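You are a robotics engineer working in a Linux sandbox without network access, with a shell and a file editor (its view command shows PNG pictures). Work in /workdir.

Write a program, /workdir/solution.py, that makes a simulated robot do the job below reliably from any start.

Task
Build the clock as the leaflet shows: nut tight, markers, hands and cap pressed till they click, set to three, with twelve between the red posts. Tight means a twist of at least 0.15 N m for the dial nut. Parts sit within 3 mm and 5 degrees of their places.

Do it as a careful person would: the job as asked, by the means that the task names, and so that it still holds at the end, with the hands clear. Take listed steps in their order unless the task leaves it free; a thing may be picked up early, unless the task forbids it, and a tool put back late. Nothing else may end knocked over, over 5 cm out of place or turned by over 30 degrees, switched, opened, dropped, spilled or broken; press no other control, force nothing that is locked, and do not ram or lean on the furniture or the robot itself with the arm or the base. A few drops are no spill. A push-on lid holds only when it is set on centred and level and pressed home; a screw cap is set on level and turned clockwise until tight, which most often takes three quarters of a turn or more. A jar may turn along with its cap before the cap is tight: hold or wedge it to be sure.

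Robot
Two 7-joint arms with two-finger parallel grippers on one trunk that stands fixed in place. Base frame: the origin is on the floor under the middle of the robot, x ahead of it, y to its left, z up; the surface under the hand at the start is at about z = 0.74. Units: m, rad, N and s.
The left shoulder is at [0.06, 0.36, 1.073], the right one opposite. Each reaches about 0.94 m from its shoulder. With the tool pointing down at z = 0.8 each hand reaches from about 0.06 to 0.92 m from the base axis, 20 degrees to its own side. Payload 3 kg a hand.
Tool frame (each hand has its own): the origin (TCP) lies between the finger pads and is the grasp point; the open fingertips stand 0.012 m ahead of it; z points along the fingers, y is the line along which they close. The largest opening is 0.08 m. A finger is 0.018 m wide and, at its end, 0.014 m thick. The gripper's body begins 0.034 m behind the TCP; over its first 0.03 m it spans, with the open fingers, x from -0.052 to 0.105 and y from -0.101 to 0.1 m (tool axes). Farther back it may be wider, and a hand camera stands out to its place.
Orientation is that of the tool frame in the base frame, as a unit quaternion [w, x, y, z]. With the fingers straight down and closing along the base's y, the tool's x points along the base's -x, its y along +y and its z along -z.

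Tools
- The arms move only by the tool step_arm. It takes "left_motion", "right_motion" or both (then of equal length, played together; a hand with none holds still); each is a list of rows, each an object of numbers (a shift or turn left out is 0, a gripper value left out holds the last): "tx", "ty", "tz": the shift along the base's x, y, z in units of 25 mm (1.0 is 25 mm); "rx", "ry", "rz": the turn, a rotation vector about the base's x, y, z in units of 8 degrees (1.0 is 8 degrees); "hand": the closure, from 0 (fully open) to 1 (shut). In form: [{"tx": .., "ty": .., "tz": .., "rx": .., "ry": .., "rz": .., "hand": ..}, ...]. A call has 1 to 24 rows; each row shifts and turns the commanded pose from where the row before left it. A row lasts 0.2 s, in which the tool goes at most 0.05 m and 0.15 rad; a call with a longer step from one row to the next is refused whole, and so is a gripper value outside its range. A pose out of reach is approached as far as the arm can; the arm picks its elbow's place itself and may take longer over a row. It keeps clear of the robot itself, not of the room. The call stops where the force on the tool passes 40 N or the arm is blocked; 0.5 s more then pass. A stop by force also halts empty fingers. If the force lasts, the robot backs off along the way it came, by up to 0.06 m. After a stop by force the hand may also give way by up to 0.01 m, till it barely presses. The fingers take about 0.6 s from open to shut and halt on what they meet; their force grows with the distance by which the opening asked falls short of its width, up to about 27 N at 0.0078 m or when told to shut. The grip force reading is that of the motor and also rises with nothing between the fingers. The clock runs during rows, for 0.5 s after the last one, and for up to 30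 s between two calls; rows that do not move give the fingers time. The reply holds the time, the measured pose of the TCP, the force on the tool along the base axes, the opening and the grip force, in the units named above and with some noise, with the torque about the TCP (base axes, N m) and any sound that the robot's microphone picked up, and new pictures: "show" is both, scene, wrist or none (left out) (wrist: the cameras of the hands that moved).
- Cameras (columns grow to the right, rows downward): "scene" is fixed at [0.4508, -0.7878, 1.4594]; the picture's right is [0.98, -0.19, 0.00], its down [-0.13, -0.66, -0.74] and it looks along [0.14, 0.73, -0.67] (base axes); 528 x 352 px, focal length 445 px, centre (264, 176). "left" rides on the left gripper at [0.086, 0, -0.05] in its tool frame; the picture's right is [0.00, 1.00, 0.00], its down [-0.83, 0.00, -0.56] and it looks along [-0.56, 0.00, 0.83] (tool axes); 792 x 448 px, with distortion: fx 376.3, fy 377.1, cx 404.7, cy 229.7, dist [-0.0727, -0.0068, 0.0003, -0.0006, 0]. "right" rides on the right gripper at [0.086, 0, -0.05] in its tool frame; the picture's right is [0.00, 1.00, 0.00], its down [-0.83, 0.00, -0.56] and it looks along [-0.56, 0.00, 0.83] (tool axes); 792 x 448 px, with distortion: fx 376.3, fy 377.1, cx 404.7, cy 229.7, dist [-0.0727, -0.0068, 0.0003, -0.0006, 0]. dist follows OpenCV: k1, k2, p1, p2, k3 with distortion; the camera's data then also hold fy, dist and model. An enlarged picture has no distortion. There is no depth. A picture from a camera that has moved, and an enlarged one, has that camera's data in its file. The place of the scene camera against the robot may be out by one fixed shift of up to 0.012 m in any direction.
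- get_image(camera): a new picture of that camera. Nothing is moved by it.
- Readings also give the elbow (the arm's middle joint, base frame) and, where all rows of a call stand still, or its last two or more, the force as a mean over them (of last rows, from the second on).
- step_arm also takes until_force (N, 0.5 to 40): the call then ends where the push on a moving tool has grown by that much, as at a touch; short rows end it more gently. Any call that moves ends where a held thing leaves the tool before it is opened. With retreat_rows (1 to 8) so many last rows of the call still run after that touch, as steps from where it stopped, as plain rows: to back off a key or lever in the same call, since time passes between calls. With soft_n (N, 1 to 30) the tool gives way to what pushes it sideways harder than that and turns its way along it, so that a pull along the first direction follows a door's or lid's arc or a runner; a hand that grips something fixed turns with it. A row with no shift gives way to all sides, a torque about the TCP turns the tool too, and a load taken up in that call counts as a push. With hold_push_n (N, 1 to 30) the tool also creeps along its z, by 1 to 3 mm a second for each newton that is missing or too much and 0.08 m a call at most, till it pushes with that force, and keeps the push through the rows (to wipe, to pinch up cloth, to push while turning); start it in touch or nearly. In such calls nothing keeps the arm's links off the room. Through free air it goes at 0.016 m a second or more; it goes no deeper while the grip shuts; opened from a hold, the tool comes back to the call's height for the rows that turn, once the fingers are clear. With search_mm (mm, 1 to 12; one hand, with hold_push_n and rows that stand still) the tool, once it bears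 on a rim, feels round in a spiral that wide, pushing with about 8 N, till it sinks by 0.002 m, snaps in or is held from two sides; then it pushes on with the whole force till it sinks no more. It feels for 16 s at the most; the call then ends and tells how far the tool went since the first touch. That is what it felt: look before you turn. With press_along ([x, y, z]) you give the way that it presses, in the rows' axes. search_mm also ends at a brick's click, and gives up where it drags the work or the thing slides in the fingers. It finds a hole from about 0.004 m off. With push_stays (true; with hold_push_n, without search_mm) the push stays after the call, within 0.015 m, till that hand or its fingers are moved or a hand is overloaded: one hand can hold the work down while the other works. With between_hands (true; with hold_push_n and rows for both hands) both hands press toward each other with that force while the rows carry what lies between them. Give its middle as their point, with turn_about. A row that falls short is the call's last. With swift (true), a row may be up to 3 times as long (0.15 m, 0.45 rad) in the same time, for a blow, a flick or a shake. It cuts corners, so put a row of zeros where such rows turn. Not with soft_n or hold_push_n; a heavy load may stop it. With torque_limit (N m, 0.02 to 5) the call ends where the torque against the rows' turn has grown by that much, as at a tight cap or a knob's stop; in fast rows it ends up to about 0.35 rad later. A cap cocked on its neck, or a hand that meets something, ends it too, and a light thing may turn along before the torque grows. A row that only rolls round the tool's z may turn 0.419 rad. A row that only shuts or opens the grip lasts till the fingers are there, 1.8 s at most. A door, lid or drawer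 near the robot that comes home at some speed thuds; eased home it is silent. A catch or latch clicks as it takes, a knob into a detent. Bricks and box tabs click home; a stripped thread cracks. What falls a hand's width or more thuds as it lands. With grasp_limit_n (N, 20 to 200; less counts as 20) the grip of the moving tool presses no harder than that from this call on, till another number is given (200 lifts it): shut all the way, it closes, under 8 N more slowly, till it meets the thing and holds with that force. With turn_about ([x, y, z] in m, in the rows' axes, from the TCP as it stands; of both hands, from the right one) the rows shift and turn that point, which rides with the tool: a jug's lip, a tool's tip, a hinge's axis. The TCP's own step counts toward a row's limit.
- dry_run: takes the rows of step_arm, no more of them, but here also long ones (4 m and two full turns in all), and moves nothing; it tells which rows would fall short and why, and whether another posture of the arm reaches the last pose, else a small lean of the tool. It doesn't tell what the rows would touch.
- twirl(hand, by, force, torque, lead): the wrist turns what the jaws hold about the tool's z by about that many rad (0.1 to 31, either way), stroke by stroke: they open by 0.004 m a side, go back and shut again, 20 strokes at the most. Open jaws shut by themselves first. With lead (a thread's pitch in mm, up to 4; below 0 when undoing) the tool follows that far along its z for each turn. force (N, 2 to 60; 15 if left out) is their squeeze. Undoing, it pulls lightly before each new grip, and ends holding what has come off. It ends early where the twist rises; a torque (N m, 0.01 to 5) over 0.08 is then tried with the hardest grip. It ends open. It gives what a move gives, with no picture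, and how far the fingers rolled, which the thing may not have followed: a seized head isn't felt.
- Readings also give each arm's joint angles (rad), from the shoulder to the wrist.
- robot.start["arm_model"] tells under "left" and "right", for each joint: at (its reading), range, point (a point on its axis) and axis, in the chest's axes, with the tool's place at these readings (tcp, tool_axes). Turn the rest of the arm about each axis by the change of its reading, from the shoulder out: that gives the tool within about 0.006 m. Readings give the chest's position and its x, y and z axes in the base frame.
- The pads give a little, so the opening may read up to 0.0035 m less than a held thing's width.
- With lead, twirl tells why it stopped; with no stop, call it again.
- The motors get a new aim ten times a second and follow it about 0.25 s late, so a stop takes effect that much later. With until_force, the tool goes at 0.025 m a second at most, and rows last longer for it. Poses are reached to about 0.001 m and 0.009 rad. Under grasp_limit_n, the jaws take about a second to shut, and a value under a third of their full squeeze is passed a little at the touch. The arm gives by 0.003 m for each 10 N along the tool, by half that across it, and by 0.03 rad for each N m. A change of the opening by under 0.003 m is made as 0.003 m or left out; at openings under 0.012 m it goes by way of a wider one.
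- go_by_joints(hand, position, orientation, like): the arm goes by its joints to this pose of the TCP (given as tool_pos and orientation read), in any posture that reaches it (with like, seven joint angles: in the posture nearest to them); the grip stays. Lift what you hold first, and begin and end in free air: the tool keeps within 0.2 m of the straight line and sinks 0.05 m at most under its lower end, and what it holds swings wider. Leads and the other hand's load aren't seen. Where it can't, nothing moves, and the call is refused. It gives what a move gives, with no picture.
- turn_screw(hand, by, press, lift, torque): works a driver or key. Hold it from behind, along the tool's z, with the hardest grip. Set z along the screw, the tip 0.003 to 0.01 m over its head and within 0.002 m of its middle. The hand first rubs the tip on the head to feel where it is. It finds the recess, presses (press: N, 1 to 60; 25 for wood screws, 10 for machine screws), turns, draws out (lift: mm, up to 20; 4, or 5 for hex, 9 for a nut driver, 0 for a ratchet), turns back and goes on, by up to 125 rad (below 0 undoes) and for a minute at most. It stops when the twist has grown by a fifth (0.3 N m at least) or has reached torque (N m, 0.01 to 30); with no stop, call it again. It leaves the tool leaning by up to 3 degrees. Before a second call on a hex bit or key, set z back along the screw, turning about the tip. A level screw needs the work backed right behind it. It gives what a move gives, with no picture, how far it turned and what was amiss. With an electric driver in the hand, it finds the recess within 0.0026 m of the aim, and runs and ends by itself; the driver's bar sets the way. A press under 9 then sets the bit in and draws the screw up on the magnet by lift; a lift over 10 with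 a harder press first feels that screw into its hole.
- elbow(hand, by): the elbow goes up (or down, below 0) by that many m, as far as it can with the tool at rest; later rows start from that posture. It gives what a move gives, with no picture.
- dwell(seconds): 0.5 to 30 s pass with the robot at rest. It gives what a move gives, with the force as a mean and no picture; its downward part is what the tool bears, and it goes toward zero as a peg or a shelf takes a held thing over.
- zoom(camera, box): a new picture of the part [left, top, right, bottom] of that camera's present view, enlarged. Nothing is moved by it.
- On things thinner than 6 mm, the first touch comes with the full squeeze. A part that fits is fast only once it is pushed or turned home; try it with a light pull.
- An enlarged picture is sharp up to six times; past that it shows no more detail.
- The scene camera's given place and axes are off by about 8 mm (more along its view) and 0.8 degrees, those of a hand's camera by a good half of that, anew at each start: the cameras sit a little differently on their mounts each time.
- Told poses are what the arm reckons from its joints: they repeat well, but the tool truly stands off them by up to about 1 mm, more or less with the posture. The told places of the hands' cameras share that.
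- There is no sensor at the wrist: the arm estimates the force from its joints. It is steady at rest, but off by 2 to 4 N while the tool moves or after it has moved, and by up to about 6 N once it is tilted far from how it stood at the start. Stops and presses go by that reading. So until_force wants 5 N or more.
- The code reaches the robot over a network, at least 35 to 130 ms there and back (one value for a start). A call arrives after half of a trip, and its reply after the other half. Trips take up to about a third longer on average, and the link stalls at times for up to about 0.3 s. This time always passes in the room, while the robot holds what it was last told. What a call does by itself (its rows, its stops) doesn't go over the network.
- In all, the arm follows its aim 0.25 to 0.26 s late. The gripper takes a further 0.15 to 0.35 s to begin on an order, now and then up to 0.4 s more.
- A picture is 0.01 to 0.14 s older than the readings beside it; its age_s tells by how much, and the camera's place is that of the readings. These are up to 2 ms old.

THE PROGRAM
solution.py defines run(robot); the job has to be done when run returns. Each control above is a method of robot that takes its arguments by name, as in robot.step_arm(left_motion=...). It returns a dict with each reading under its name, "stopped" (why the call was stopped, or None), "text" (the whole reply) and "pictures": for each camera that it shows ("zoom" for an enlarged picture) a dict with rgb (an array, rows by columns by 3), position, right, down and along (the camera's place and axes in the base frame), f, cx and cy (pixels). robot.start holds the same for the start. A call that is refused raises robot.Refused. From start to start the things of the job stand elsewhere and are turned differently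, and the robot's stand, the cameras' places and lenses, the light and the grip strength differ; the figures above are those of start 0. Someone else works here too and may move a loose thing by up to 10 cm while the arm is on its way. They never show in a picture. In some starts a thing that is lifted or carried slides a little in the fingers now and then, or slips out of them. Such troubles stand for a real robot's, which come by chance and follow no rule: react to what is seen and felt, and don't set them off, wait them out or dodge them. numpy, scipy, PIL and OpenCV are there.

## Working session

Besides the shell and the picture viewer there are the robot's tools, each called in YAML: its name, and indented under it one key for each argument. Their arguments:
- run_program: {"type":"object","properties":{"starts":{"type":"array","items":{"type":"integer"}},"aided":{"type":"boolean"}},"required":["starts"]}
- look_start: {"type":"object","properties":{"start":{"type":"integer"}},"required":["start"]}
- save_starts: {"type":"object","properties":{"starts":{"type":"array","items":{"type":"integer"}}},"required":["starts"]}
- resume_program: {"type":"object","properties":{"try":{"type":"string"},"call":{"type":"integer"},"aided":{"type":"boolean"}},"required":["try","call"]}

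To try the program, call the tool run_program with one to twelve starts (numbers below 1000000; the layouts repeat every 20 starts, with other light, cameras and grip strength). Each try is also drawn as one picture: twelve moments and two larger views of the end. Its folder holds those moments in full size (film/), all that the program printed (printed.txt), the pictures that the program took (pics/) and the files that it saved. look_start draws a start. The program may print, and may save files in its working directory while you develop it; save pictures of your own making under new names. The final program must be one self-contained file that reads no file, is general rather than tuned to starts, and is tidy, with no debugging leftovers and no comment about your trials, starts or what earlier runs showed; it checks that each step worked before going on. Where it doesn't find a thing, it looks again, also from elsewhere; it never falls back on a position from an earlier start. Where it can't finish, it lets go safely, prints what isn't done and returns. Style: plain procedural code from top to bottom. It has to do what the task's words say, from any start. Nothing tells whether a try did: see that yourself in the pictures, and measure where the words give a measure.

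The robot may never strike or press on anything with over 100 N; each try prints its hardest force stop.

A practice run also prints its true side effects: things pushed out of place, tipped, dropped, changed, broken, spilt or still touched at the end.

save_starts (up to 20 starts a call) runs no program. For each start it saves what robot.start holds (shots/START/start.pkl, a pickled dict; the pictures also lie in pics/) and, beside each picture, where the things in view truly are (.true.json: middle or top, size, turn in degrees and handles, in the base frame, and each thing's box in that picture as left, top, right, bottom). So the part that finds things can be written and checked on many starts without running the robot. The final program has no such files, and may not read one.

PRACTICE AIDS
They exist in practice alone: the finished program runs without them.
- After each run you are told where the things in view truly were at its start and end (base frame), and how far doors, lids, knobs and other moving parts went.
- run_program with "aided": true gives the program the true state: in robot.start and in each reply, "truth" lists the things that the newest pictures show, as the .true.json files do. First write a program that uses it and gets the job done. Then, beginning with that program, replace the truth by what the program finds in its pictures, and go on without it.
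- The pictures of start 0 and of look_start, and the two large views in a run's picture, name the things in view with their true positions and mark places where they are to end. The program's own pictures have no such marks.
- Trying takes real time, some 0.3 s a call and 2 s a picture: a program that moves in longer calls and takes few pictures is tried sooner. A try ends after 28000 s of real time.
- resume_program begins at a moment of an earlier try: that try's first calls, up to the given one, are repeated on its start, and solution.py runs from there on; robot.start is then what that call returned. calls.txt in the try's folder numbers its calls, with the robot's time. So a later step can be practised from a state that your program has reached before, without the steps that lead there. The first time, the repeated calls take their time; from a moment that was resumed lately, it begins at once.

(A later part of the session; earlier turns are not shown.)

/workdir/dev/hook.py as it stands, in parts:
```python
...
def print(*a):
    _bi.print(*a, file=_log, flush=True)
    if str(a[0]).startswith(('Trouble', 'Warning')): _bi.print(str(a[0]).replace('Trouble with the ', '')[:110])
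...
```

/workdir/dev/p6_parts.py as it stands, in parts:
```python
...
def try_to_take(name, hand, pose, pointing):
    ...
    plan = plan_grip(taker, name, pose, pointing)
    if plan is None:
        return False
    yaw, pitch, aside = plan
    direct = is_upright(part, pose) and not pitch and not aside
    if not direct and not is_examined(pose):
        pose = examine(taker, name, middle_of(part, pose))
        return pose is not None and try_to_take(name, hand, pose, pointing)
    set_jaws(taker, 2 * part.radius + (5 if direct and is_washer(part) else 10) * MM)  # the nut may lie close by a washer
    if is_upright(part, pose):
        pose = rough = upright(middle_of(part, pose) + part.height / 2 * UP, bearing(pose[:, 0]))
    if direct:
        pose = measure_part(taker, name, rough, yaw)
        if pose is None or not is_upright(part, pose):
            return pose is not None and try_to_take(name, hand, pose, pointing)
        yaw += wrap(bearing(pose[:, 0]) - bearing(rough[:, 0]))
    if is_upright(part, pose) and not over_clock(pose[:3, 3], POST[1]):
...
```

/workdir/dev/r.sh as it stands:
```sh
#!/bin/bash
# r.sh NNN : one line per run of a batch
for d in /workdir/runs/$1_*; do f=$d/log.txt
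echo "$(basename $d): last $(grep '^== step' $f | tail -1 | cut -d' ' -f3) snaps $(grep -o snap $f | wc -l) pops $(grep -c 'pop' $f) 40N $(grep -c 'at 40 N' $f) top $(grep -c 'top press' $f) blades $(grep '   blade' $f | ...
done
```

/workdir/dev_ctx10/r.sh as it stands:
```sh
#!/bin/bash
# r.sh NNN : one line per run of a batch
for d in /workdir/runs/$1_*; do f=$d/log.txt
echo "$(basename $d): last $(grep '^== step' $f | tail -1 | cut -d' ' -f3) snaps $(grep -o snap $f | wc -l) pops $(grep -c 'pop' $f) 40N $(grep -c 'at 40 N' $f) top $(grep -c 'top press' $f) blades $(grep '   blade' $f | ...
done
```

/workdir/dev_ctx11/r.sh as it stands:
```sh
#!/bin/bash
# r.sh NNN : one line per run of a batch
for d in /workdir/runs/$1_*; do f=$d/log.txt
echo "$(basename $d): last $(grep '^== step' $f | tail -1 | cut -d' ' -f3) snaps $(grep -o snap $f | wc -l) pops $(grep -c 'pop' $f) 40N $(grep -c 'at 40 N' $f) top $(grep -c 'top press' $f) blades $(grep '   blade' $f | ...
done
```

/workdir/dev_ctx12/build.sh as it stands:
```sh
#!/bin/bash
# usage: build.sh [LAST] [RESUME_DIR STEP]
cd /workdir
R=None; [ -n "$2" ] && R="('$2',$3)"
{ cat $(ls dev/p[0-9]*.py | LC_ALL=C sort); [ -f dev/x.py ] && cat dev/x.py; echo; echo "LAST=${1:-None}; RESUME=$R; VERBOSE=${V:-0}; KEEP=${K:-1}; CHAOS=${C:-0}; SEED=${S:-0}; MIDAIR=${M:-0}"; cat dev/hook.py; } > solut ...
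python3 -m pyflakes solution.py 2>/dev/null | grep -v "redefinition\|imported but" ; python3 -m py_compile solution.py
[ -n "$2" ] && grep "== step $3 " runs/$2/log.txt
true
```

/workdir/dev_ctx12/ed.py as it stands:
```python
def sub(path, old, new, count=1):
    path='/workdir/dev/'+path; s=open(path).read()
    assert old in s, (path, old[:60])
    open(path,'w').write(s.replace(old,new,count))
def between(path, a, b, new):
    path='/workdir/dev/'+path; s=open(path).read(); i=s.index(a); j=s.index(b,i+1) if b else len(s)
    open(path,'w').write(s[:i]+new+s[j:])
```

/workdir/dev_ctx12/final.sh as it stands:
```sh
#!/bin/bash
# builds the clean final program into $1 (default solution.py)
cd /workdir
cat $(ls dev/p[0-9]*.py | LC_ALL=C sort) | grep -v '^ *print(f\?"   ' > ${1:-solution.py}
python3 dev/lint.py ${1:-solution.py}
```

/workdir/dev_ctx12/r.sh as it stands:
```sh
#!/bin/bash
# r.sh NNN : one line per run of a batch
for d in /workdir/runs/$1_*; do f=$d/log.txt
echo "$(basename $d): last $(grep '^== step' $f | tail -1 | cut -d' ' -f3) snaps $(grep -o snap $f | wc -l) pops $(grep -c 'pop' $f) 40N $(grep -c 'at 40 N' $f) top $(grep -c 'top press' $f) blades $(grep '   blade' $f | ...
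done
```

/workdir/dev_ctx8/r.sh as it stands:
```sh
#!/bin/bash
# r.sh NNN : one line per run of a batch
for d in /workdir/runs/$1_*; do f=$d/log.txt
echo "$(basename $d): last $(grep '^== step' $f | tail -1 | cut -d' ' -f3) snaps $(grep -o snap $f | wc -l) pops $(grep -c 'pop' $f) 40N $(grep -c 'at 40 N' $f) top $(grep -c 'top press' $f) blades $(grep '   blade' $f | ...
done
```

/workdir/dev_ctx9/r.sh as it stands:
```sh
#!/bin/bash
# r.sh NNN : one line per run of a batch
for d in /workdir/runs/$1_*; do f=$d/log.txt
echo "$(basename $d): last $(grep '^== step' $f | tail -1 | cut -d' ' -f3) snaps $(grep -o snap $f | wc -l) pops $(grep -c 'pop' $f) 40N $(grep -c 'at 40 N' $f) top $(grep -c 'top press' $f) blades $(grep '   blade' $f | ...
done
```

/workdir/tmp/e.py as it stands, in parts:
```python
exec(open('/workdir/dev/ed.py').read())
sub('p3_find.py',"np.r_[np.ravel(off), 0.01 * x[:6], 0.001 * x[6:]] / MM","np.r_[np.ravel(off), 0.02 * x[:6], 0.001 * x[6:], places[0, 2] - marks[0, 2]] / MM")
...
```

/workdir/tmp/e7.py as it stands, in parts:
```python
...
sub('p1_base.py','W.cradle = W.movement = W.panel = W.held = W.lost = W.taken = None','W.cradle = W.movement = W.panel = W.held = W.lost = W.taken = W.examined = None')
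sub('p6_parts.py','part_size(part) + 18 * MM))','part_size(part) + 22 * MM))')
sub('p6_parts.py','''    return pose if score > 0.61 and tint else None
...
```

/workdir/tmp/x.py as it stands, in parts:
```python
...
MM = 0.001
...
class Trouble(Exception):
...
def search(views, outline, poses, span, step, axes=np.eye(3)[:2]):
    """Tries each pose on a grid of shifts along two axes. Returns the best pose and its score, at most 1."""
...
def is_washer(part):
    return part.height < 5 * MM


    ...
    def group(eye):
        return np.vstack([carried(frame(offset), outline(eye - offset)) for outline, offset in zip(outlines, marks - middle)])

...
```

run_program:
  starts: [225,227,209,210,211,212,213,214]

```text
start 225: the program ran to its end; ended at 1313 s after 824 calls; force stops 0; side effects: none; picture: runs/077_start225/film.png
truly, at the start (base frame, m): clock cradle middle [0.682, -0.064, 0.772], turned 100.0 degrees; clock movement middle [0.457, -0.304, 0.777], turned 18.0 degrees; rubber washer middle [0.651, 0.261, 0.758], turned -89.0 degrees; poured panel middle [0.682, -0.353, 0.792], turned -87.0 degrees; brass washer middle [0.652, 0.207, 0.757], turned -89.0 degrees; dial nut middle [0.654, 0.152, 0.753], turned -89.0 degrees; large marker middle [0.496, 0.257, 0.761], turned -89.0 degrees; small marker middle [0.54, 0.258, 0.761], turned -89.0 degrees; small marker middle [0.541, 0.212, 0.761], turned -89.0 degrees; large marker middle [0.497, 0.211, 0.761], turned -89.0 degrees; small marker middle [0.542, 0.166, 0.761], turned -89.0 degrees; small marker middle [0.543, 0.12, 0.761], turned -89.0 degrees; large marker middle [0.498, 0.165, 0.761], turned -89.0 degrees; small marker middle [0.584, 0.259, 0.761], turned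 -89.0 degrees; small marker middle [0.585, 0.213, 0.761], turned -89.0 degrees; large marker middle [0.499, 0.119, 0.761], turned -89.0 degrees
truly, at the end (base frame, m): clock cradle middle [0.682, -0.064, 0.772], turned 100.0 degrees; clock movement middle [0.673, -0.066, 0.804], turned 99.0 degrees; rubber washer middle [0.683, -0.064, 0.792], turned -61.0 degrees; poured panel middle [0.682, -0.064, 0.797], turned -80.0 degrees; brass washer middle [0.682, -0.064, 0.801], turned -89.0 degrees; dial nut middle [0.683, -0.064, 0.807], turned -109.0 degrees; large marker middle [0.67, 0.008, 0.802], turned -88.0 degrees; small marker middle [0.657, -0.132, 0.802], turned -89.0 degrees; small marker middle [0.635, -0.008, 0.802], turned -89.0 degrees; large marker middle [0.754, -0.051, 0.802], turned -89.0 degrees; small marker middle [0.729, -0.12, 0.802], turned -88.0 degrees; small marker middle [0.751, -0.089, 0.802], turned -74.0 degrees; large marker middle [0.695, -0.136, 0.802], turned -88.0 degrees; small marker middle [0.738, -0.017, 0.802], turned -89.0 degrees; small marker middle [0.626, -0.111, 0.802], turned -88.0 degrees; large marker middle [0.61, -0.076, 0.802], turned -89.0 degrees

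start 227: the program ran to its end; ended at 1128 s after 791 calls; force stops 1, the hardest at 40 N; side effects: none; picture: runs/077_start227/film.png
truly, at the start (base frame, m): clock cradle middle [0.57, -0.125, 0.772], turned -85.0 degrees; clock movement middle [0.432, -0.5, 0.77], turned -105.0 degrees; rubber washer middle [0.608, 0.214, 0.758], turned -90.0 degrees; poured panel middle [0.632, -0.362, 0.792], turned -91.0 degrees; brass washer middle [0.608, 0.16, 0.757], turned -90.0 degrees; dial nut middle [0.616, 0.118, 0.753], turned 17.0 degrees; large marker middle [0.453, 0.213, 0.761], turned -90.0 degrees; small marker middle [0.497, 0.213, 0.761], turned -90.0 degrees; small marker middle [0.497, 0.167, 0.761], turned -90.0 degrees; large marker middle [0.453, 0.167, 0.761], turned -90.0 degrees; small marker middle [0.497, 0.121, 0.761], turned -90.0 degrees; small marker middle [0.497, 0.075, 0.761], turned -90.0 degrees; large marker middle [0.453, 0.121, 0.761], turned -90.0 degrees; small marker middle [0.541, 0.213, 0.761], turned -90.0 degrees; small marker middle [0.541, 0.167, 0.761], turned -90.0 degrees; large marker middle [0.453, 0.075, 0.761], turned -90.0 degrees
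truly, at the end (base frame, m): clock cradle middle [0.569, -0.124, 0.772], turned -86.0 degrees; rubber washer middle [0.57, -0.124, 0.792], turned -93.0 degrees; poured panel middle [0.569, -0.124, 0.797], turned -86.0 degrees; brass washer middle [0.569, -0.124, 0.801], turned -90.0 degrees; dial nut middle [0.569, -0.125, 0.807], turned -5.0 degrees; large marker middle [0.642, -0.119, 0.802], turned -90.0 degrees; small marker middle [0.528, -0.064, 0.802], turned -89.0 degrees; small marker middle [0.601, -0.058, 0.802], turned -90.0 degrees; large marker middle [0.564, -0.051, 0.802], turned -90.0 degrees; small marker middle [0.504, -0.092, 0.802], turned -90.0 degrees; small marker middle [0.538, -0.19, 0.802], turned -60.0 degrees; large marker middle [0.496, -0.129, 0.802], turned -90.0 degrees; small marker middle [0.63, -0.083, 0.802], turned -90.0 degrees; small marker middle [0.61, -0.184, 0.802], turned -90.0 degrees; large marker middle [0.575, -0.197, 0.802], turned -75.0 degrees; small marker middle [0.509, -0.165, 0.802], turned -90.0 degrees

start 209: the program ran to its end; ended at 1218 s after 789 calls; force stops 0; side effects: none; picture: runs/077_start209/film.png
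truly, at the start (base frame, m): clock cradle middle [0.652, -0.119, 0.772], turned 98.0 degrees; clock movement middle [0.535, -0.345, 0.779], turned -95.0 degrees; rubber washer middle [0.671, 0.208, 0.758], turned -93.0 degrees; poured panel middle [0.688, -0.42, 0.792], turned -95.0 degrees; brass washer middle [0.668, 0.154, 0.757], turned -93.0 degrees; dial nut middle [0.666, 0.099, 0.753], turned -93.0 degrees; large marker middle [0.516, 0.215, 0.761], turned -93.0 degrees; small marker middle [0.56, 0.213, 0.761], turned -93.0 degrees; small marker middle [0.558, 0.167, 0.761], turned -93.0 degrees; large marker middle [0.514, 0.169, 0.761], turned -93.0 degrees; small marker middle [0.555, 0.121, 0.761], turned -93.0 degrees; small marker middle [0.553, 0.075, 0.761], turned -93.0 degrees; large marker middle [0.512, 0.123, 0.761], turned -93.0 degrees; small marker middle [0.604, 0.211, 0.761], turned -93.0 degrees; small marker middle [0.602, 0.165, 0.761], turned -93.0 degrees; large marker middle [0.509, 0.077, 0.761], turned -93.0 degrees
truly, at the end (base frame, m): clock cradle middle [0.649, -0.12, 0.772], turned 97.0 degrees; clock movement middle [0.64, -0.121, 0.804], turned 97.0 degrees; rubber washer middle [0.65, -0.12, 0.792], turned -97.0 degrees; poured panel middle [0.65, -0.12, 0.797], turned -82.0 degrees; brass washer middle [0.65, -0.12, 0.801], turned -95.0 degrees; dial nut middle [0.649, -0.12, 0.807], turned -115.0 degrees; large marker middle [0.659, -0.192, 0.802], turned -94.0 degrees; small marker middle [0.622, -0.187, 0.802], turned -92.0 degrees; small marker middle [0.582, -0.092, 0.802], turned -93.0 degrees; large marker middle [0.577, -0.129, 0.802], turned -94.0 degrees; small marker middle [0.592, -0.164, 0.802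], turned -93.0 degrees; small marker middle [0.694, -0.178, 0.802], turned -63.0 degrees; large marker middle [0.64, -0.047, 0.802], turned -94.0 degrees; small marker middle [0.707, -0.075, 0.802], turned -93.0 degrees; small marker middle [0.677, -0.052, 0.802], turned -93.0 degrees; large marker middle [0.722, -0.11, 0.802], turned -94.0 degrees

start 210: the program ran to its end; ended at 1137 s after 758 calls; force stops 0; side effects: none; picture: runs/077_start210/film.png
truly, at the start (base frame, m): clock cradle middle [0.512, -0.119, 0.772], turned 91.0 degrees; clock movement middle [0.336, -0.294, 0.779], turned -50.0 degrees; rubber washer middle [0.54, 0.207, 0.758], turned -97.0 degrees; poured panel middle [0.532, -0.365, 0.792], turned -92.0 degrees; brass washer middle [0.534, 0.153, 0.757], turned -97.0 degrees; dial nut middle [0.544, 0.098, 0.753], turned 121.0 degrees; large marker middle [0.387, 0.225, 0.761], turned -97.0 degrees; small marker middle [0.43, 0.22, 0.761], turned -97.0 degrees; small marker middle [0.425, 0.174, 0.761], turned -97.0 degrees; large marker middle [0.381, 0.179, 0.761], turned -97.0 degrees; small marker middle [0.42, 0.129, 0.761], turned -97.0 degrees; small marker middle [0.414, 0.083, 0.761], turned -97.0 degrees; large marker middle [0.376, 0.134, 0.761], turned -97.0 degrees; small marker middle [0.474, 0.215, 0.761], turned -97.0 degrees; small marker middle [0.469, 0.169, 0.761], turned -97.0 degrees; large marker middle [0.37, 0.088, 0.761], turned -97.0 degrees
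truly, at the end (base frame, m): clock cradle middle [0.508, -0.122, 0.772], turned 91.0 degrees; rubber washer middle [0.51, -0.122, 0.792], turned -101.0 degrees; poured panel middle [0.509, -0.121, 0.797], turned -89.0 degrees; brass washer middle [0.509, -0.121, 0.801], turned -97.0 degrees; dial nut middle [0.509, -0.122, 0.807], turned 95.0 degrees; large marker middle [0.508, -0.048, 0.802], turned -97.0 degrees; small marker middle [0.471, -0.058, 0.802], turned -97.0 degrees; small marker middle [0.445, -0.085, 0.802], turned -96.0 degrees; large marker middle [0.436, -0.122, 0.802], turned -97.0 degrees; small marker middle [0.446, -0.158, 0.802], turned -97.0 degrees; small marker middle [0.544, -0.057, 0.802], turned -67.0 degrees; large marker middle [0.582, -0.12, 0.802], turned -97.0 degrees; small marker middle [0.546, -0.184, 0.802], turned -97.0 degrees; small marker middle [0.573, -0.156, 0.802], turned -97.0 degrees; large marker middle [0.51, -0.194, 0.802], turned -98.0 degrees; small marker middle [0.473, -0.185, 0.802], turned -97.0 degrees

start 211: the program ran to its end; ended at 1237 s after 836 calls; force stops 0; side effects: none; picture: runs/077_start211/film.png
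truly, at the start (base frame, m): clock cradle middle [0.619, -0.106, 0.772], turned -2.0 degrees; clock movement middle [0.489, -0.32, 0.779], turned -10.0 degrees; rubber washer middle [0.599, 0.205, 0.758], turned -88.0 degrees; poured panel middle [0.629, -0.403, 0.792], turned -100.0 degrees; brass washer middle [0.601, 0.151, 0.757], turned -88.0 degrees; dial nut middle [0.603, 0.096, 0.753], turned -88.0 degrees; large marker middle [0.444, 0.199, 0.761], turned -88.0 degrees; small marker middle [0.488, 0.201, 0.761], turned -88.0 degrees; small marker middle [0.49, 0.155, 0.761], turned -88.0 degrees; large marker middle [0.446, 0.153, 0.761], turned -88.0 degrees; small marker middle [0.491, 0.109, 0.761], turned -88.0 degrees; small marker middle [0.493, 0.063, 0.761], turned -88.0 degrees; large marker middle [0.447, 0.107, 0.761], turned -88.0 degrees; small marker middle [0.532, 0.202, 0.761], turned -88.0 degrees; small marker middle [0.534, 0.156, 0.761], turned -88.0 degrees; large marker middle [0.449, 0.061, 0.761], turned -88.0 degrees
truly, at the end (base frame, m): clock cradle middle [0.619, -0.106, 0.772], turned -2.0 degrees; clock movement middle [0.62, -0.097, 0.804], turned -2.0 degrees; rubber washer middle [0.619, -0.107, 0.792], turned -91.0 degrees; poured panel middle [0.619, -0.107, 0.797], turned -92.0 degrees; brass washer middle [0.619, -0.106, 0.801], turned -165.0 degrees; dial nut middle [0.619, -0.107, 0.807], turned -155.0 degrees; large marker middle [0.692, -0.109, 0.802], turned -87.0 degrees; small marker middle [0.554, -0.141, 0.802], turned -87.0 degrees; small marker middle [0.658, -0.045, 0.802], turned -88.0 degrees; large marker middle [0.616, -0.18, 0.802], turned -88.0 degrees; small marker middle [0.585, -0.042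, 0.802], turned -88.0 degrees; small marker middle [0.557, -0.068, 0.802], turned -88.0 degrees; large marker middle [0.546, -0.104, 0.802], turned -88.0 degrees; small marker middle [0.681, -0.146, 0.802], turned -88.0 degrees; small marker middle [0.683, -0.073, 0.802], turned -87.0 degrees; large marker middle [0.622, -0.034, 0.802], turned -88.0 degrees
movement: the movement is not where it was

start 212: the program ran to its end; ended at 1165 s after 800 calls; force stops 0; side effects: none; picture: runs/077_start212/film.png
truly, at the start (base frame, m): clock cradle middle [0.592, -0.118, 0.772], turned -174.0 degrees; clock movement middle [0.438, -0.507, 0.77], turned -91.0 degrees; rubber washer middle [0.616, 0.2, 0.758], turned -94.0 degrees; poured panel middle [0.63, -0.365, 0.792], turned -90.0 degrees; brass washer middle [0.612, 0.146, 0.757], turned -94.0 degrees; dial nut middle [0.608, 0.091, 0.753], turned -94.0 degrees; large marker middle [0.461, 0.211, 0.761], turned -94.0 degrees; small marker middle [0.505, 0.208, 0.761], turned -94.0 degrees; small marker middle [0.502, 0.162, 0.761], turned -94.0 degrees; large marker middle [0.458, 0.165, 0.761], turned -94.0 degrees; small marker middle [0.498, 0.116, 0.761], turned -94.0 degrees; small marker middle [0.495, 0.07, 0.761], turned -94.0 degrees; large marker middle [0.454, 0.119, 0.761], turned -94.0 degrees; small marker middle [0.549, 0.205, 0.761], turned -94.0 degrees; small marker middle [0.546, 0.159, 0.761], turned -94.0 degrees; large marker middle [0.451, 0.073, 0.761], turned -94.0 degrees
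truly, at the end (base frame, m): clock cradle middle [0.587, -0.119, 0.772], turned -174.0 degrees; rubber washer middle [0.586, -0.119, 0.792], turned -98.0 degrees; poured panel middle [0.586, -0.118, 0.797], turned -84.0 degrees; brass washer middle [0.586, -0.118, 0.801], turned -95.0 degrees; dial nut middle [0.586, -0.119, 0.807], turned -87.0 degrees; large marker middle [0.659, -0.111, 0.802], turned -104.0 degrees; small marker middle [0.645, -0.076, 0.802], turned -94.0 degrees; small marker middle [0.652, -0.148, 0.802], turned -94.0 degrees; large marker middle [0.593, -0.191, 0.802], turned -94.0 degrees; small marker middle [0.543, -0.059, 0.802], turned -95.0 degrees; small marker middle [0.519, -0.088, 0.802], turned -64.0 degrees; large marker middle [0.579, -0.045, 0.802], turned -94.0 degrees; small marker middle [0.628, -0.177, 0.802], turned -94.0 degrees; small marker middle [0.616, -0.052, 0.802], turned -94.0 degrees; large marker middle [0.513, -0.125, 0.802], turned -94.0 degrees; small marker middle [0.527, -0.161, 0.802], turned -94.0 degrees

start 213: the program ran to its end; ended at 1262 s after 830 calls; force stops 1, the hardest at 40 N; side effects: none; picture: runs/077_start213/film.png
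truly, at the start (base frame, m): clock cradle middle [0.585, -0.086, 0.772], turned -89.0 degrees; clock movement middle [0.442, -0.317, 0.779], turned -46.0 degrees; rubber washer middle [0.61, 0.214, 0.758], turned -90.0 degrees; poured panel middle [0.63, -0.365, 0.792], turned -90.0 degrees; brass washer middle [0.61, 0.16, 0.757], turned -90.0 degrees; dial nut middle [0.625, 0.101, 0.753], turned 153.0 degrees; large marker middle [0.455, 0.214, 0.761], turned -90.0 degrees; small marker middle [0.499, 0.214, 0.761], turned -90.0 degrees; small marker middle [0.499, 0.168, 0.761], turned -90.0 degrees; large marker middle [0.455, 0.168, 0.761], turned -90.0 degrees; small marker middle [0.499, 0.122, 0.761], turned -90.0 degrees; small marker middle [0.499, 0.076, 0.761], turned -90.0 degrees; large marker middle [0.455, 0.122, 0.761], turned -90.0 degrees; small marker middle [0.543, 0.214, 0.761], turned -90.0 degrees; small marker middle [0.543, 0.168, 0.761], turned -90.0 degrees; large marker middle [0.455, 0.076, 0.761], turned -90.0 degrees
truly, at the end (base frame, m): clock cradle middle [0.584, -0.086, 0.772], turned -90.0 degrees; clock movement middle [0.594, -0.086, 0.804], turned -91.0 degrees; rubber washer middle [0.585, -0.085, 0.792], turned -93.0 degrees; poured panel middle [0.584, -0.085, 0.797], turned -90.0 degrees; brass washer middle [0.584, -0.085, 0.801], turned -92.0 degrees; dial nut middle [0.584, -0.086, 0.807], turned -171.0 degrees; large marker middle [0.657, -0.085, 0.802], turned -90.0 degrees; small marker middle [0.548, -0.149, 0.802], turned -91.0 degrees; small marker middle [0.647, -0.121, 0.802], turned -90.0 degrees; large marker middle [0.584, -0.158, 0.802], turned -91.0 degrees; small marker middle [0.521, -0.049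, 0.802], turned -90.0 degrees; small marker middle [0.547, -0.022, 0.802], turned -45.0 degrees; large marker middle [0.584, -0.012, 0.802], turned -91.0 degrees; small marker middle [0.647, -0.048, 0.802], turned -90.0 degrees; small marker middle [0.621, -0.148, 0.802], turned -90.0 degrees; large marker middle [0.511, -0.086, 0.802], turned -76.0 degrees

start 214: the program ran to its end; ended at 1111 s after 769 calls; force stops 1, the hardest at 40 N; side effects: none; picture: runs/077_start214/film.png
truly, at the start (base frame, m): clock cradle middle [0.593, -0.047, 0.772], turned -89.0 degrees; clock movement middle [0.373, -0.304, 0.78], turned -90.0 degrees; rubber washer middle [0.56, 0.264, 0.758], turned -90.0 degrees; poured panel middle [0.584, -0.327, 0.792], turned -89.0 degrees; brass washer middle [0.56, 0.21, 0.757], turned -90.0 degrees; dial nut middle [0.546, 0.164, 0.753], turned 83.0 degrees; large marker middle [0.405, 0.264, 0.761], turned -90.0 degrees; small marker middle [0.449, 0.264, 0.761], turned -90.0 degrees; small marker middle [0.449, 0.218, 0.761], turned -90.0 degrees; large marker middle [0.405, 0.218, 0.761], turned -90.0 degrees; small marker middle [0.449, 0.172, 0.761], turned -90.0 degrees; small marker middle [0.449, 0.126, 0.761], turned -90.0 degrees; large marker middle [0.405, 0.172, 0.761], turned -90.0 degrees; small marker middle [0.493, 0.264, 0.761], turned -90.0 degrees; small marker middle [0.493, 0.218, 0.761], turned -90.0 degrees; large marker middle [0.405, 0.126, 0.761], turned -90.0 degrees
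truly, at the end (base frame, m): clock cradle middle [0.589, -0.046, 0.772], turned -89.0 degrees; rubber washer middle [0.589, -0.045, 0.792], turned -96.0 degrees; poured panel middle [0.589, -0.046, 0.797], turned -89.0 degrees; brass washer middle [0.589, -0.046, 0.801], turned -90.0 degrees; dial nut middle [0.589, -0.046, 0.807], turned 57.0 degrees; large marker middle [0.662, -0.044, 0.802], turned -91.0 degrees; small marker middle [0.526, -0.083, 0.802], turned -90.0 degrees; small marker middle [0.624, 0.018, 0.802], turned -89.0 degrees; large marker middle [0.588, 0.027, 0.802], turned -90.0 degrees; small marker middle [0.551, 0.017, 0.802], turned -90.0 degrees; small marker middle [0.525, -0.01, 0.802], turned -90.0 degrees; large marker middle [0.516, -0.047, 0.802], turned -90.0 degrees; small marker middle [0.653, -0.081, 0.802], turned -89.0 degrees; small marker middle [0.626, -0.108, 0.802], turned -90.0 degrees; large marker middle [0.59, -0.119, 0.802], turned -90.0 degrees; small marker middle [0.651, -0.008, 0.802], turned -90.0 degrees
```

```bash
cd /workdir; dev/r.sh 077; grep -lE 'leant|thud|EY0.4[4-9]' runs/077_*/log.txt; grep -h "limit at 40" runs/077_*/log.txt | cut -c1-150; cat > dev/t62.py <<'E'
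import glob,re,numpy as np
seen={}
for f in sorted(glob.glob('/workdir/runs/0[4-7]*/log.txt')):
    s=open(f).read(); lay=int(f.split('start')[1].split('/')[0])%20
    P={}
    for n in ('rubber washer','brass washer','dial nut','cap','hour hand','minute hand'):
        m=re.search(r'   part %s \[(.*)\] 0.[7-9]'%n,s)
        if m: P[n]=np.array(m.group(1).split(),float)
    if len(P)==6 and '== step 0' in s:
        a=P['rubber washer']-P['brass washer']; a=a[:2]/np.hypot(*a[:2]); R=np.array([[a[1],-a[0]],a])
        seen[lay]=' '.join(f"{n[:4]} {np.round(R@(P[n]-P['brass washer'])[:2]).astype(int)}" for n in ('dial nut','cap','hour hand','minute hand'))
for k in sorted(seen): print(k,seen[k])
E
python3 dev/t62.py
```

```text
077_start209: last 23 snaps 15 pops 0 40N 0 top 3 blades -0.3 1.6 0.0 -0.8 -0.3  minfinal 0.8 twist -1.6/True 
077_start210: last 23 snaps 15 pops 0 40N 0 top 3 blades -0.0 0.5 -1.1 0.2  minfinal 0.82 twist -1.8/True 
077_start211: last 23 snaps 15 pops 0 40N 0 top 3 blades -1.2 -0.5 -0.9 -1.8  minfinal 0.83 twist -2.6/True 
077_start212: last 23 snaps 15 pops 0 40N 0 top 3 blades -0.4 1.5 -1.1 0.2 -3.0  minfinal 0.78 twist -1.5/True 
077_start213: last 23 snaps 15 pops 0 40N 1 top 6 blades 0.2 -0.7 -1.2 -0.3  minfinal 0.75 twist -15.0/False -2.2/True 
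077_start214: last 23 snaps 15 pops 0 40N 1 top 3 blades -1.3 1.2 -2.2 1.6  minfinal 0.82 twist -4.9/True 
077_start225: last 23 snaps 15 pops 0 40N 0 top 4 blades -0.1 0.0 0.4 0.9  minfinal 0.8 twist -15.0/False -3.5/True 
077_start227: last 23 snaps 15 pops 0 40N 1 top 5 blades -0.3 0.3 -1.7 -0.4  minfinal 0.81 twist -1.1/True 
  #386 t718 step_arm 8 {'hold_push_n': 28, 'press_along': [0, 0, -1]} l [ 585.5 -159.   821.6] F[ 1. -1.  0.] w0.0 heard: snap  stopped in row 4 (left
  #582 t870 step_arm 1{'hand': 1.0}  l [449.  171.6 771.1] F[-1. -1.  2.] w17.1  stopped in row 1 (left hand): the force on the tool passed its limit 
  #545 t812 step_arm 1{'hand': 1.0}  l [497.6 167.2 771.7] F[ 1. -1.  3.] w10.4  stopped in row 1 (left hand): the force on the tool passed its limit 
0 dial [  0 -55] cap [   0 -101] hour [-164 -525] minu [70 15]
1 dial [  0 -55] cap [   1 -101] hour [-130 -588] minu [70 15]
2 dial [  0 -55] cap [   1 -100] hour [-116 -571] minu [70 15]
3 dial [  0 -55] cap [   1 -102] hour [-163 -564] minu [71 14]
4 dial [  0 -55] cap [  18 -113] hour [-125 -523] minu [53  5]
5 dial [  0 -55] cap [   0 -100] hour [-165 -589] minu [70 16]
6 dial [  1 -55] cap [   1 -101] hour [ -96 -593] minu [ 45 -17]
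7 dial [  8 -42] cap [  20 -109] hour [-144 -539] minu [70 16]
8 dial [-12 -65] cap [   1 -100] hour [-137 -608] minu [71 16]
9 dial [  0 -55] cap [   1 -100] hour [ -93 -590] minu [79 23]
10 dial [ 16 -54] cap [   1 -101] hour [ -85 -575] minu [ 86 -23]
11 dial [  0 -55] cap [   1 -101] hour [-171 -543] minu [88  2]
12 dial [  1 -55] cap [   2 -100] hour [-118 -546] minu [71 16]
13 dial [ 14 -59] cap [   0 -101] hour [-164 -573] minu [71 14]
14 dial [-14 -46] cap [   0 -102] hour [-158 -577] minu [40  5]
15 dial [  0 -55] cap [   1 -100] hour [-206 -576] minu [70 16]
16 dial [  0 -55] cap [   1 -101] hour [-149 -590] minu [71 16]
17 dial [  0 -55] cap [   1 -103] hour [-145 -586] minu [84 -6]
18 dial [  0 -55] cap [   1 -100] hour [-151 -591] minu [49  0]
19 dial [  0 -55] cap [  16 -104] hour [-171 -569] minu [70 14]
```

```bash
cd /workdir; python3 - <<'E'
exec(open('/workdir/dev/ed.py').read())
f='p6_parts.py'
sub(f,'''(5 if direct and is_washer(part) else 10) * MM)  # the nut may lie close by a washer''','''(6 if direct else 10) * MM)  # no wider than needed, as other parts may lie close by''')
E
dev/final.sh tmp/x.py | tail -1; K=0 dev/build.sh; rm -rf runs/00[2-9]_* runs/01[0-9]_* runs/02[0-3]_*; df -h /workdir | tail -1
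```

```text
2434 lines; longest 130 ; over 130: []
/dev/vda        252G   61G   22G  75% /
```

run_program:
  starts: [247,228,234,226,224,218,219,217]

```text
start 247: the program ran to its end; ended at 1218 s after 842 calls; force stops 0; side effects: none; picture: runs/078_start247/film.png
truly, at the start (base frame, m): clock cradle middle [0.57, -0.125, 0.772], turned -85.0 degrees; clock movement middle [0.432, -0.5, 0.77], turned -105.0 degrees; rubber washer middle [0.608, 0.214, 0.758], turned -90.0 degrees; poured panel middle [0.632, -0.362, 0.792], turned -91.0 degrees; brass washer middle [0.608, 0.16, 0.757], turned -90.0 degrees; dial nut middle [0.616, 0.118, 0.753], turned 17.0 degrees; large marker middle [0.453, 0.213, 0.761], turned -90.0 degrees; small marker middle [0.497, 0.213, 0.761], turned -90.0 degrees; small marker middle [0.497, 0.167, 0.761], turned -90.0 degrees; large marker middle [0.453, 0.167, 0.761], turned -90.0 degrees; small marker middle [0.497, 0.121, 0.761], turned -90.0 degrees; small marker middle [0.497, 0.075, 0.761], turned -90.0 degrees; large marker middle [0.453, 0.121, 0.761], turned -90.0 degrees; small marker middle [0.541, 0.213, 0.761], turned -90.0 degrees; small marker middle [0.541, 0.167, 0.761], turned -90.0 degrees; large marker middle [0.453, 0.075, 0.761], turned -90.0 degrees
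truly, at the end (base frame, m): clock cradle middle [0.57, -0.124, 0.772], turned -85.0 degrees; rubber washer middle [0.57, -0.124, 0.792], turned -96.0 degrees; poured panel middle [0.569, -0.123, 0.797], turned -85.0 degrees; brass washer middle [0.569, -0.124, 0.801], turned -90.0 degrees; dial nut middle [0.57, -0.124, 0.807], turned -5.0 degrees; large marker middle [0.642, -0.117, 0.802], turned -90.0 degrees; small marker middle [0.6, -0.057, 0.802], turned -90.0 degrees; small marker middle [0.538, -0.189, 0.802], turned -90.0 degrees; large marker middle [0.563, -0.05, 0.802], turned -77.0 degrees; small marker middle [0.503, -0.092, 0.802], turned -90.0 degrees; small marker middle [0.528, -0.063, 0.802], turned -60.0 degrees; large marker middle [0.497, -0.129, 0.802], turned -91.0 degrees; small marker middle [0.629, -0.082, 0.802], turned -90.0 degrees; small marker middle [0.635, -0.154, 0.802], turned -90.0 degrees; large marker middle [0.575, -0.196, 0.802], turned -75.0 degrees; small marker middle [0.509, -0.165, 0.802], turned -89.0 degrees
movement: the movement is not where it was

start 228: the program ran to its end; ended at 1185 s after 814 calls; force stops 0; side effects: none; picture: runs/078_start228/film.png
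truly, at the start (base frame, m): clock cradle middle [0.593, -0.129, 0.772], turned -72.0 degrees; clock movement middle [0.516, -0.388, 0.779], turned 1.0 degrees; rubber washer middle [0.66, 0.214, 0.758], turned -90.0 degrees; poured panel middle [0.695, -0.4, 0.792], turned -83.0 degrees; brass washer middle [0.66, 0.16, 0.757], turned -90.0 degrees; dial nut middle [0.648, 0.094, 0.753], turned 11.0 degrees; large marker middle [0.505, 0.214, 0.761], turned -90.0 degrees; small marker middle [0.549, 0.214, 0.761], turned -90.0 degrees; small marker middle [0.549, 0.168, 0.761], turned -90.0 degrees; large marker middle [0.505, 0.168, 0.761], turned -90.0 degrees; small marker middle [0.549, 0.122, 0.761], turned -90.0 degrees; small marker middle [0.549, 0.076, 0.761], turned -90.0 degrees; large marker middle [0.505, 0.122, 0.761], turned -90.0 degrees; small marker middle [0.593, 0.214, 0.761], turned -90.0 degrees; small marker middle [0.593, 0.168, 0.761], turned -90.0 degrees; large marker middle [0.505, 0.076, 0.761], turned -90.0 degrees
truly, at the end (base frame, m): clock cradle middle [0.59, -0.13, 0.772], turned -72.0 degrees; rubber washer middle [0.591, -0.13, 0.792], turned -91.0 degrees; poured panel middle [0.591, -0.13, 0.797], turned -72.0 degrees; brass washer middle [0.592, -0.13, 0.801], turned 130.0 degrees; dial nut middle [0.591, -0.13, 0.807], turned 19.0 degrees; large marker middle [0.568, -0.06, 0.802], turned -90.0 degrees; small marker middle [0.576, -0.201, 0.802], turned -89.0 degrees; small marker middle [0.52, -0.115, 0.802], turned -102.0 degrees; large marker middle [0.66, -0.107, 0.802], turned -98.0 degrees; small marker middle [0.606, -0.058, 0.802], turned -90.0 degrees; small marker middle [0.663, -0.145, 0.802], turned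 -88.0 degrees; large marker middle [0.522, -0.153, 0.802], turned -96.0 degrees; small marker middle [0.537, -0.081, 0.802], turned -90.0 degrees; small marker middle [0.542, -0.184, 0.802], turned -89.0 degrees; large marker middle [0.614, -0.199, 0.802], turned -90.0 degrees; small marker middle [0.64, -0.075, 0.802], turned -89.0 degrees

start 234: the program ran to its end; ended at 1120 s after 752 calls; force stops 0; side effects: none; picture: runs/078_start234/film.png
truly, at the start (base frame, m): clock cradle middle [0.593, -0.047, 0.772], turned -89.0 degrees; clock movement middle [0.373, -0.304, 0.78], turned -90.0 degrees; rubber washer middle [0.56, 0.264, 0.758], turned -90.0 degrees; poured panel middle [0.584, -0.327, 0.792], turned -89.0 degrees; brass washer middle [0.56, 0.21, 0.757], turned -90.0 degrees; dial nut middle [0.546, 0.164, 0.753], turned 83.0 degrees; large marker middle [0.405, 0.264, 0.761], turned -90.0 degrees; small marker middle [0.449, 0.264, 0.761], turned -90.0 degrees; small marker middle [0.449, 0.218, 0.761], turned -90.0 degrees; large marker middle [0.405, 0.218, 0.761], turned -90.0 degrees; small marker middle [0.449, 0.172, 0.761], turned -90.0 degrees; small marker middle [0.449, 0.126, 0.761], turned -90.0 degrees; large marker middle [0.405, 0.172, 0.761], turned -90.0 degrees; small marker middle [0.493, 0.264, 0.761], turned -90.0 degrees; small marker middle [0.493, 0.218, 0.761], turned -90.0 degrees; large marker middle [0.405, 0.126, 0.761], turned -90.0 degrees
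truly, at the end (base frame, m): clock cradle middle [0.59, -0.048, 0.772], turned -88.0 degrees; rubber washer middle [0.59, -0.049, 0.792], turned -93.0 degrees; poured panel middle [0.589, -0.048, 0.797], turned -88.0 degrees; brass washer middle [0.589, -0.048, 0.801], turned -89.0 degrees; dial nut middle [0.59, -0.048, 0.807], turned 56.0 degrees; large marker middle [0.662, -0.045, 0.802], turned -89.0 degrees; small marker middle [0.555, -0.112, 0.802], turned -89.0 degrees; small marker middle [0.55, 0.014, 0.802], turned -90.0 degrees; large marker middle [0.586, 0.025, 0.802], turned -89.0 degrees; small marker middle [0.527, -0.087, 0.802], turned -90.0 degrees; small marker middle [0.623, 0.017, 0.802], turned -89.0 degrees; large marker middle [0.592, -0.121, 0.802], turned -88.0 degrees; small marker middle [0.628, -0.11, 0.802], turned -90.0 degrees; small marker middle [0.653, -0.082, 0.802], turned -89.0 degrees; large marker middle [0.516, -0.05, 0.802], turned -89.0 degrees; small marker middle [0.651, -0.009, 0.802], turned -89.0 degrees

start 226: the program ran to its end; ended at 2151 s after 1326 calls; force stops 1, the hardest at 40 N; side effects: none; picture: runs/078_start226/film.png
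truly, at the start (base frame, m): clock cradle middle [0.517, -0.105, 0.772], turned 169.0 degrees; clock movement middle [0.373, -0.294, 0.779], turned -98.0 degrees; rubber washer middle [0.51, 0.214, 0.758], turned -90.0 degrees; poured panel middle [0.523, -0.375, 0.792], turned -98.0 degrees; brass washer middle [0.51, 0.16, 0.757], turned -90.0 degrees; dial nut middle [0.51, 0.105, 0.753], turned -90.0 degrees; small marker middle [0.399, 0.214, 0.761], turned -90.0 degrees; small marker middle [0.399, 0.168, 0.761], turned -90.0 degrees; large marker middle [0.355, 0.168, 0.761], turned -90.0 degrees; small marker middle [0.399, 0.122, 0.761], turned -90.0 degrees; small marker middle [0.399, 0.076, 0.761], turned -90.0 degrees; large marker middle [0.355, 0.122, 0.761], turned -90.0 degrees; small marker middle [0.443, 0.214, 0.761], turned -90.0 degrees; small marker middle [0.443, 0.168, 0.761], turned -90.0 degrees; large marker middle [0.355, 0.076, 0.761], turned -90.0 degrees; small marker middle [0.443, 0.122, 0.761], turned -90.0 degrees
truly, at the end (base frame, m): clock cradle middle [0.516, -0.106, 0.772], turned 170.0 degrees; clock movement middle [0.514, -0.116, 0.804], turned 169.0 degrees; rubber washer middle [0.516, -0.106, 0.792], turned -93.0 degrees; poured panel middle [0.516, -0.106, 0.797], turned -100.0 degrees; brass washer middle [0.516, -0.106, 0.801], turned -91.0 degrees; dial nut middle [0.516, -0.106, 0.807], turned -160.0 degrees; large marker middle [0.444, -0.093, 0.802], turned -90.0 degrees; small marker middle [0.447, -0.13, 0.802], turned -90.0 degrees; small marker middle [0.491, -0.037, 0.802], turned -89.0 degrees; large marker middle [0.529, -0.034, 0.802], turned -90.0 degrees; small marker middle [0.563, -0.05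, 0.802], turned -90.0 degrees; small marker middle [0.54, -0.174, 0.802], turned -90.0 degrees; large marker middle [0.503, -0.178, 0.802], turned -90.0 degrees; small marker middle [0.572, -0.153, 0.802], turned -90.0 degrees; small marker middle [0.469, -0.161, 0.802], turned -90.0 degrees; large marker middle [0.588, -0.119, 0.802], turned -90.0 degrees
small marker 3: the small marker slipped out of the fingers
small marker 8: a move was stopped: stopped in row 7 (right hand): the force on the tool passed its limit at 4
small marker 8: the small marker was not found
small marker 8: the small marker was not found
small marker 8: the small marker was not found
small marker 8: the small marker was not found
small marker 8: the small marker could not be gripped
GAVE UP small marker 8

start 224: the program ran to its end; ended at 1308 s after 846 calls; force stops 1, the hardest at 40 N; side effects: none; picture: runs/078_start224/film.png
truly, at the start (base frame, m): clock cradle middle [0.678, -0.002, 0.772], turned -9.0 degrees; clock movement middle [0.453, -0.184, 0.776], turned 49.0 degrees; rubber washer middle [0.66, 0.314, 0.758], turned -90.0 degrees; poured panel middle [0.685, -0.246, 0.792], turned -88.0 degrees; brass washer middle [0.66, 0.26, 0.757], turned -90.0 degrees; dial nut middle [0.66, 0.205, 0.753], turned -90.0 degrees; large marker middle [0.505, 0.314, 0.761], turned -90.0 degrees; small marker middle [0.549, 0.314, 0.761], turned -90.0 degrees; small marker middle [0.549, 0.268, 0.761], turned -90.0 degrees; large marker middle [0.505, 0.268, 0.761], turned -90.0 degrees; small marker middle [0.549, 0.222, 0.761], turned -90.0 degrees; small marker middle [0.549, 0.176, 0.761], turned -90.0 degrees; large marker middle [0.505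, 0.222, 0.761], turned -90.0 degrees; small marker middle [0.593, 0.314, 0.761], turned -90.0 degrees; small marker middle [0.593, 0.268, 0.761], turned -90.0 degrees; large marker middle [0.505, 0.176, 0.761], turned -90.0 degrees
truly, at the end (base frame, m): clock cradle middle [0.675, -0.004, 0.772], turned -10.0 degrees; clock movement middle [0.677, 0.005, 0.804], turned -10.0 degrees; rubber washer middle [0.675, -0.004, 0.792], turned -94.0 degrees; poured panel middle [0.675, -0.004, 0.797], turned -100.0 degrees; brass washer middle [0.675, -0.004, 0.801], turned -91.0 degrees; dial nut middle [0.675, -0.004, 0.807], turned -150.0 degrees; large marker middle [0.603, 0.008, 0.802], turned -90.0 degrees; small marker middle [0.7, -0.073, 0.802], turned -90.0 degrees; small marker middle [0.628, -0.061, 0.802], turned -90.0 degrees; large marker middle [0.747, -0.017, 0.802], turned -91.0 degrees; small marker middle [0.649, 0.064, 0.802], turned -89.0 degrees; small marker middle [0.606, -0.03, 0.802], turned -90.0 degrees; large marker middle [0.687, 0.068, 0.802], turned -92.0 degrees; small marker middle [0.731, -0.051, 0.802], turned -91.0 degrees; small marker middle [0.721, 0.052, 0.802], turned -90.0 degrees; large marker middle [0.663, -0.076, 0.802], turned -90.0 degrees

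start 218: the program ran to its end; ended at 1118 s after 748 calls; force stops 1, the hardest at 40 N; side effects: none; picture: runs/078_start218/film.png
truly, at the start (base frame, m): clock cradle middle [0.572, -0.077, 0.772], turned 103.0 degrees; clock movement middle [0.439, -0.326, 0.779], turned -21.0 degrees; rubber washer middle [0.622, 0.247, 0.758], turned -91.0 degrees; poured panel middle [0.632, -0.341, 0.792], turned -81.0 degrees; brass washer middle [0.621, 0.193, 0.757], turned -91.0 degrees; dial nut middle [0.62, 0.138, 0.753], turned -91.0 degrees; large marker middle [0.467, 0.25, 0.761], turned -91.0 degrees; small marker middle [0.511, 0.249, 0.761], turned -91.0 degrees; small marker middle [0.51, 0.203, 0.761], turned -91.0 degrees; large marker middle [0.466, 0.204, 0.761], turned -91.0 degrees; small marker middle [0.509, 0.157, 0.761], turned -91.0 degrees; small marker middle [0.508, 0.111, 0.761], turned -91.0 degrees; large marker middle [0.465, 0.158, 0.761], turned -91.0 degrees; small marker middle [0.555, 0.248, 0.761], turned -91.0 degrees; small marker middle [0.554, 0.202, 0.761], turned -91.0 degrees; large marker middle [0.464, 0.112, 0.761], turned -91.0 degrees
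truly, at the end (base frame, m): clock cradle middle [0.572, -0.077, 0.772], turned 103.0 degrees; clock movement middle [0.563, -0.079, 0.804], turned 102.0 degrees; rubber washer middle [0.572, -0.076, 0.792], turned -94.0 degrees; poured panel middle [0.572, -0.076, 0.797], turned -77.0 degrees; brass washer middle [0.572, -0.077, 0.801], turned -90.0 degrees; dial nut middle [0.572, -0.077, 0.807], turned -97.0 degrees; large marker middle [0.643, -0.059, 0.802], turned -92.0 degrees; small marker middle [0.522, -0.023, 0.802], turned -91.0 degrees; small marker middle [0.519, -0.127, 0.802], turned -91.0 degrees; large marker middle [0.589, -0.147, 0.802], turned -91.0 degrees; small marker middle [0.502, -0.056, 0.802], turned -91.0 degrees; small marker middle [0.593, -0.006, 0.802], turned -61.0 degrees; large marker middle [0.555, -0.005, 0.802], turned -91.0 degrees; small marker middle [0.642, -0.097, 0.802], turned -91.0 degrees; small marker middle [0.625, -0.026, 0.802], turned -91.0 degrees; large marker middle [0.501, -0.093, 0.802], turned -76.0 degrees

start 219: the program ran to its end; ended at 1143 s after 754 calls; force stops 0; side effects: none; picture: runs/078_start219/film.png
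truly, at the start (base frame, m): clock cradle middle [0.49, -0.11, 0.772], turned -90.0 degrees; clock movement middle [0.345, -0.303, 0.779], turned -4.0 degrees; rubber washer middle [0.533, 0.217, 0.758], turned -91.0 degrees; poured panel middle [0.535, -0.396, 0.792], turned -96.0 degrees; brass washer middle [0.532, 0.163, 0.757], turned -91.0 degrees; dial nut middle [0.532, 0.108, 0.753], turned -91.0 degrees; large marker middle [0.378, 0.219, 0.761], turned -91.0 degrees; small marker middle [0.422, 0.218, 0.761], turned -91.0 degrees; small marker middle [0.422, 0.172, 0.761], turned -91.0 degrees; large marker middle [0.378, 0.173, 0.761], turned -91.0 degrees; small marker middle [0.421, 0.126, 0.761], turned -91.0 degrees; small marker middle [0.42, 0.08, 0.761], turned -91.0 degrees; large marker middle [0.377, 0.127, 0.761], turned -91.0 degrees; small marker middle [0.466, 0.218, 0.761], turned -91.0 degrees; small marker middle [0.466, 0.172, 0.761], turned -91.0 degrees; large marker middle [0.376, 0.081, 0.761], turned -91.0 degrees
truly, at the end (base frame, m): clock cradle middle [0.49, -0.111, 0.772], turned -90.0 degrees; rubber washer middle [0.49, -0.111, 0.792], turned -93.0 degrees; poured panel middle [0.49, -0.111, 0.797], turned -90.0 degrees; brass washer middle [0.489, -0.112, 0.801], turned -91.0 degrees; dial nut middle [0.489, -0.111, 0.807], turned -113.0 degrees; large marker middle [0.417, -0.11, 0.802], turned -91.0 degrees; small marker middle [0.426, -0.147, 0.802], turned -91.0 degrees; small marker middle [0.427, -0.074, 0.802], turned -91.0 degrees; large marker middle [0.563, -0.111, 0.802], turned -90.0 degrees; small marker middle [0.527, -0.048, 0.802], turned -91.0 degrees; small marker middle [0.453, -0.174, 0.802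], turned -46.0 degrees; large marker middle [0.489, -0.184, 0.802], turned -91.0 degrees; small marker middle [0.526, -0.174, 0.802], turned -90.0 degrees; small marker middle [0.553, -0.148, 0.802], turned -91.0 degrees; large marker middle [0.49, -0.038, 0.802], turned -77.0 degrees; small marker middle [0.454, -0.047, 0.802], turned -91.0 degrees

start 217: the program ran to its end; ended at 1194 s after 827 calls; force stops 1, the hardest at 40 N; side effects: none; picture: runs/078_start217/film.png
truly, at the start (base frame, m): clock cradle middle [0.627, 0.01, 0.772], turned -89.0 degrees; clock movement middle [0.462, -0.237, 0.779], turned -77.0 degrees; rubber washer middle [0.61, 0.314, 0.758], turned -90.0 degrees; poured panel middle [0.632, -0.258, 0.792], turned -77.0 degrees; brass washer middle [0.61, 0.26, 0.757], turned -90.0 degrees; dial nut middle [0.61, 0.205, 0.753], turned -90.0 degrees; large marker middle [0.455, 0.314, 0.761], turned -90.0 degrees; small marker middle [0.499, 0.314, 0.761], turned -90.0 degrees; small marker middle [0.499, 0.268, 0.761], turned -90.0 degrees; large marker middle [0.455, 0.268, 0.761], turned -90.0 degrees; small marker middle [0.499, 0.222, 0.761], turned -90.0 degrees; small marker middle [0.499, 0.176, 0.761], turned -90.0 degrees; large marker middle [0.455, 0.222, 0.761], turned -90.0 degrees; small marker middle [0.543, 0.314, 0.761], turned -90.0 degrees; small marker middle [0.543, 0.268, 0.761], turned -90.0 degrees; large marker middle [0.455, 0.176, 0.761], turned -90.0 degrees
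truly, at the end (base frame, m): clock cradle middle [0.627, 0.01, 0.772], turned -89.0 degrees; rubber washer middle [0.627, 0.011, 0.792], turned -92.0 degrees; poured panel middle [0.626, 0.01, 0.797], turned -89.0 degrees; brass washer middle [0.626, 0.01, 0.801], turned -89.0 degrees; dial nut middle [0.627, 0.01, 0.807], turned -167.0 degrees; large marker middle [0.627, -0.063, 0.802], turned -90.0 degrees; small marker middle [0.589, 0.072, 0.802], turned -66.0 degrees; small marker middle [0.563, 0.045, 0.802], turned -90.0 degrees; large marker middle [0.699, 0.01, 0.802], turned -91.0 degrees; small marker middle [0.689, 0.047, 0.802], turned -90.0 degrees; small marker middle [0.69, -0.026, 0.802], turned -79.0 degrees; large marker middle [0.626, 0.083, 0.802], turned -91.0 degrees; small marker middle [0.664, -0.053, 0.802], turned -90.0 degrees; small marker middle [0.662, 0.073, 0.802], turned -90.0 degrees; large marker middle [0.553, 0.009, 0.802], turned -90.0 degrees; small marker middle [0.591, -0.054, 0.802], turned -90.0 degrees
small marker 6: the small marker is not to be made out in the fingers
```

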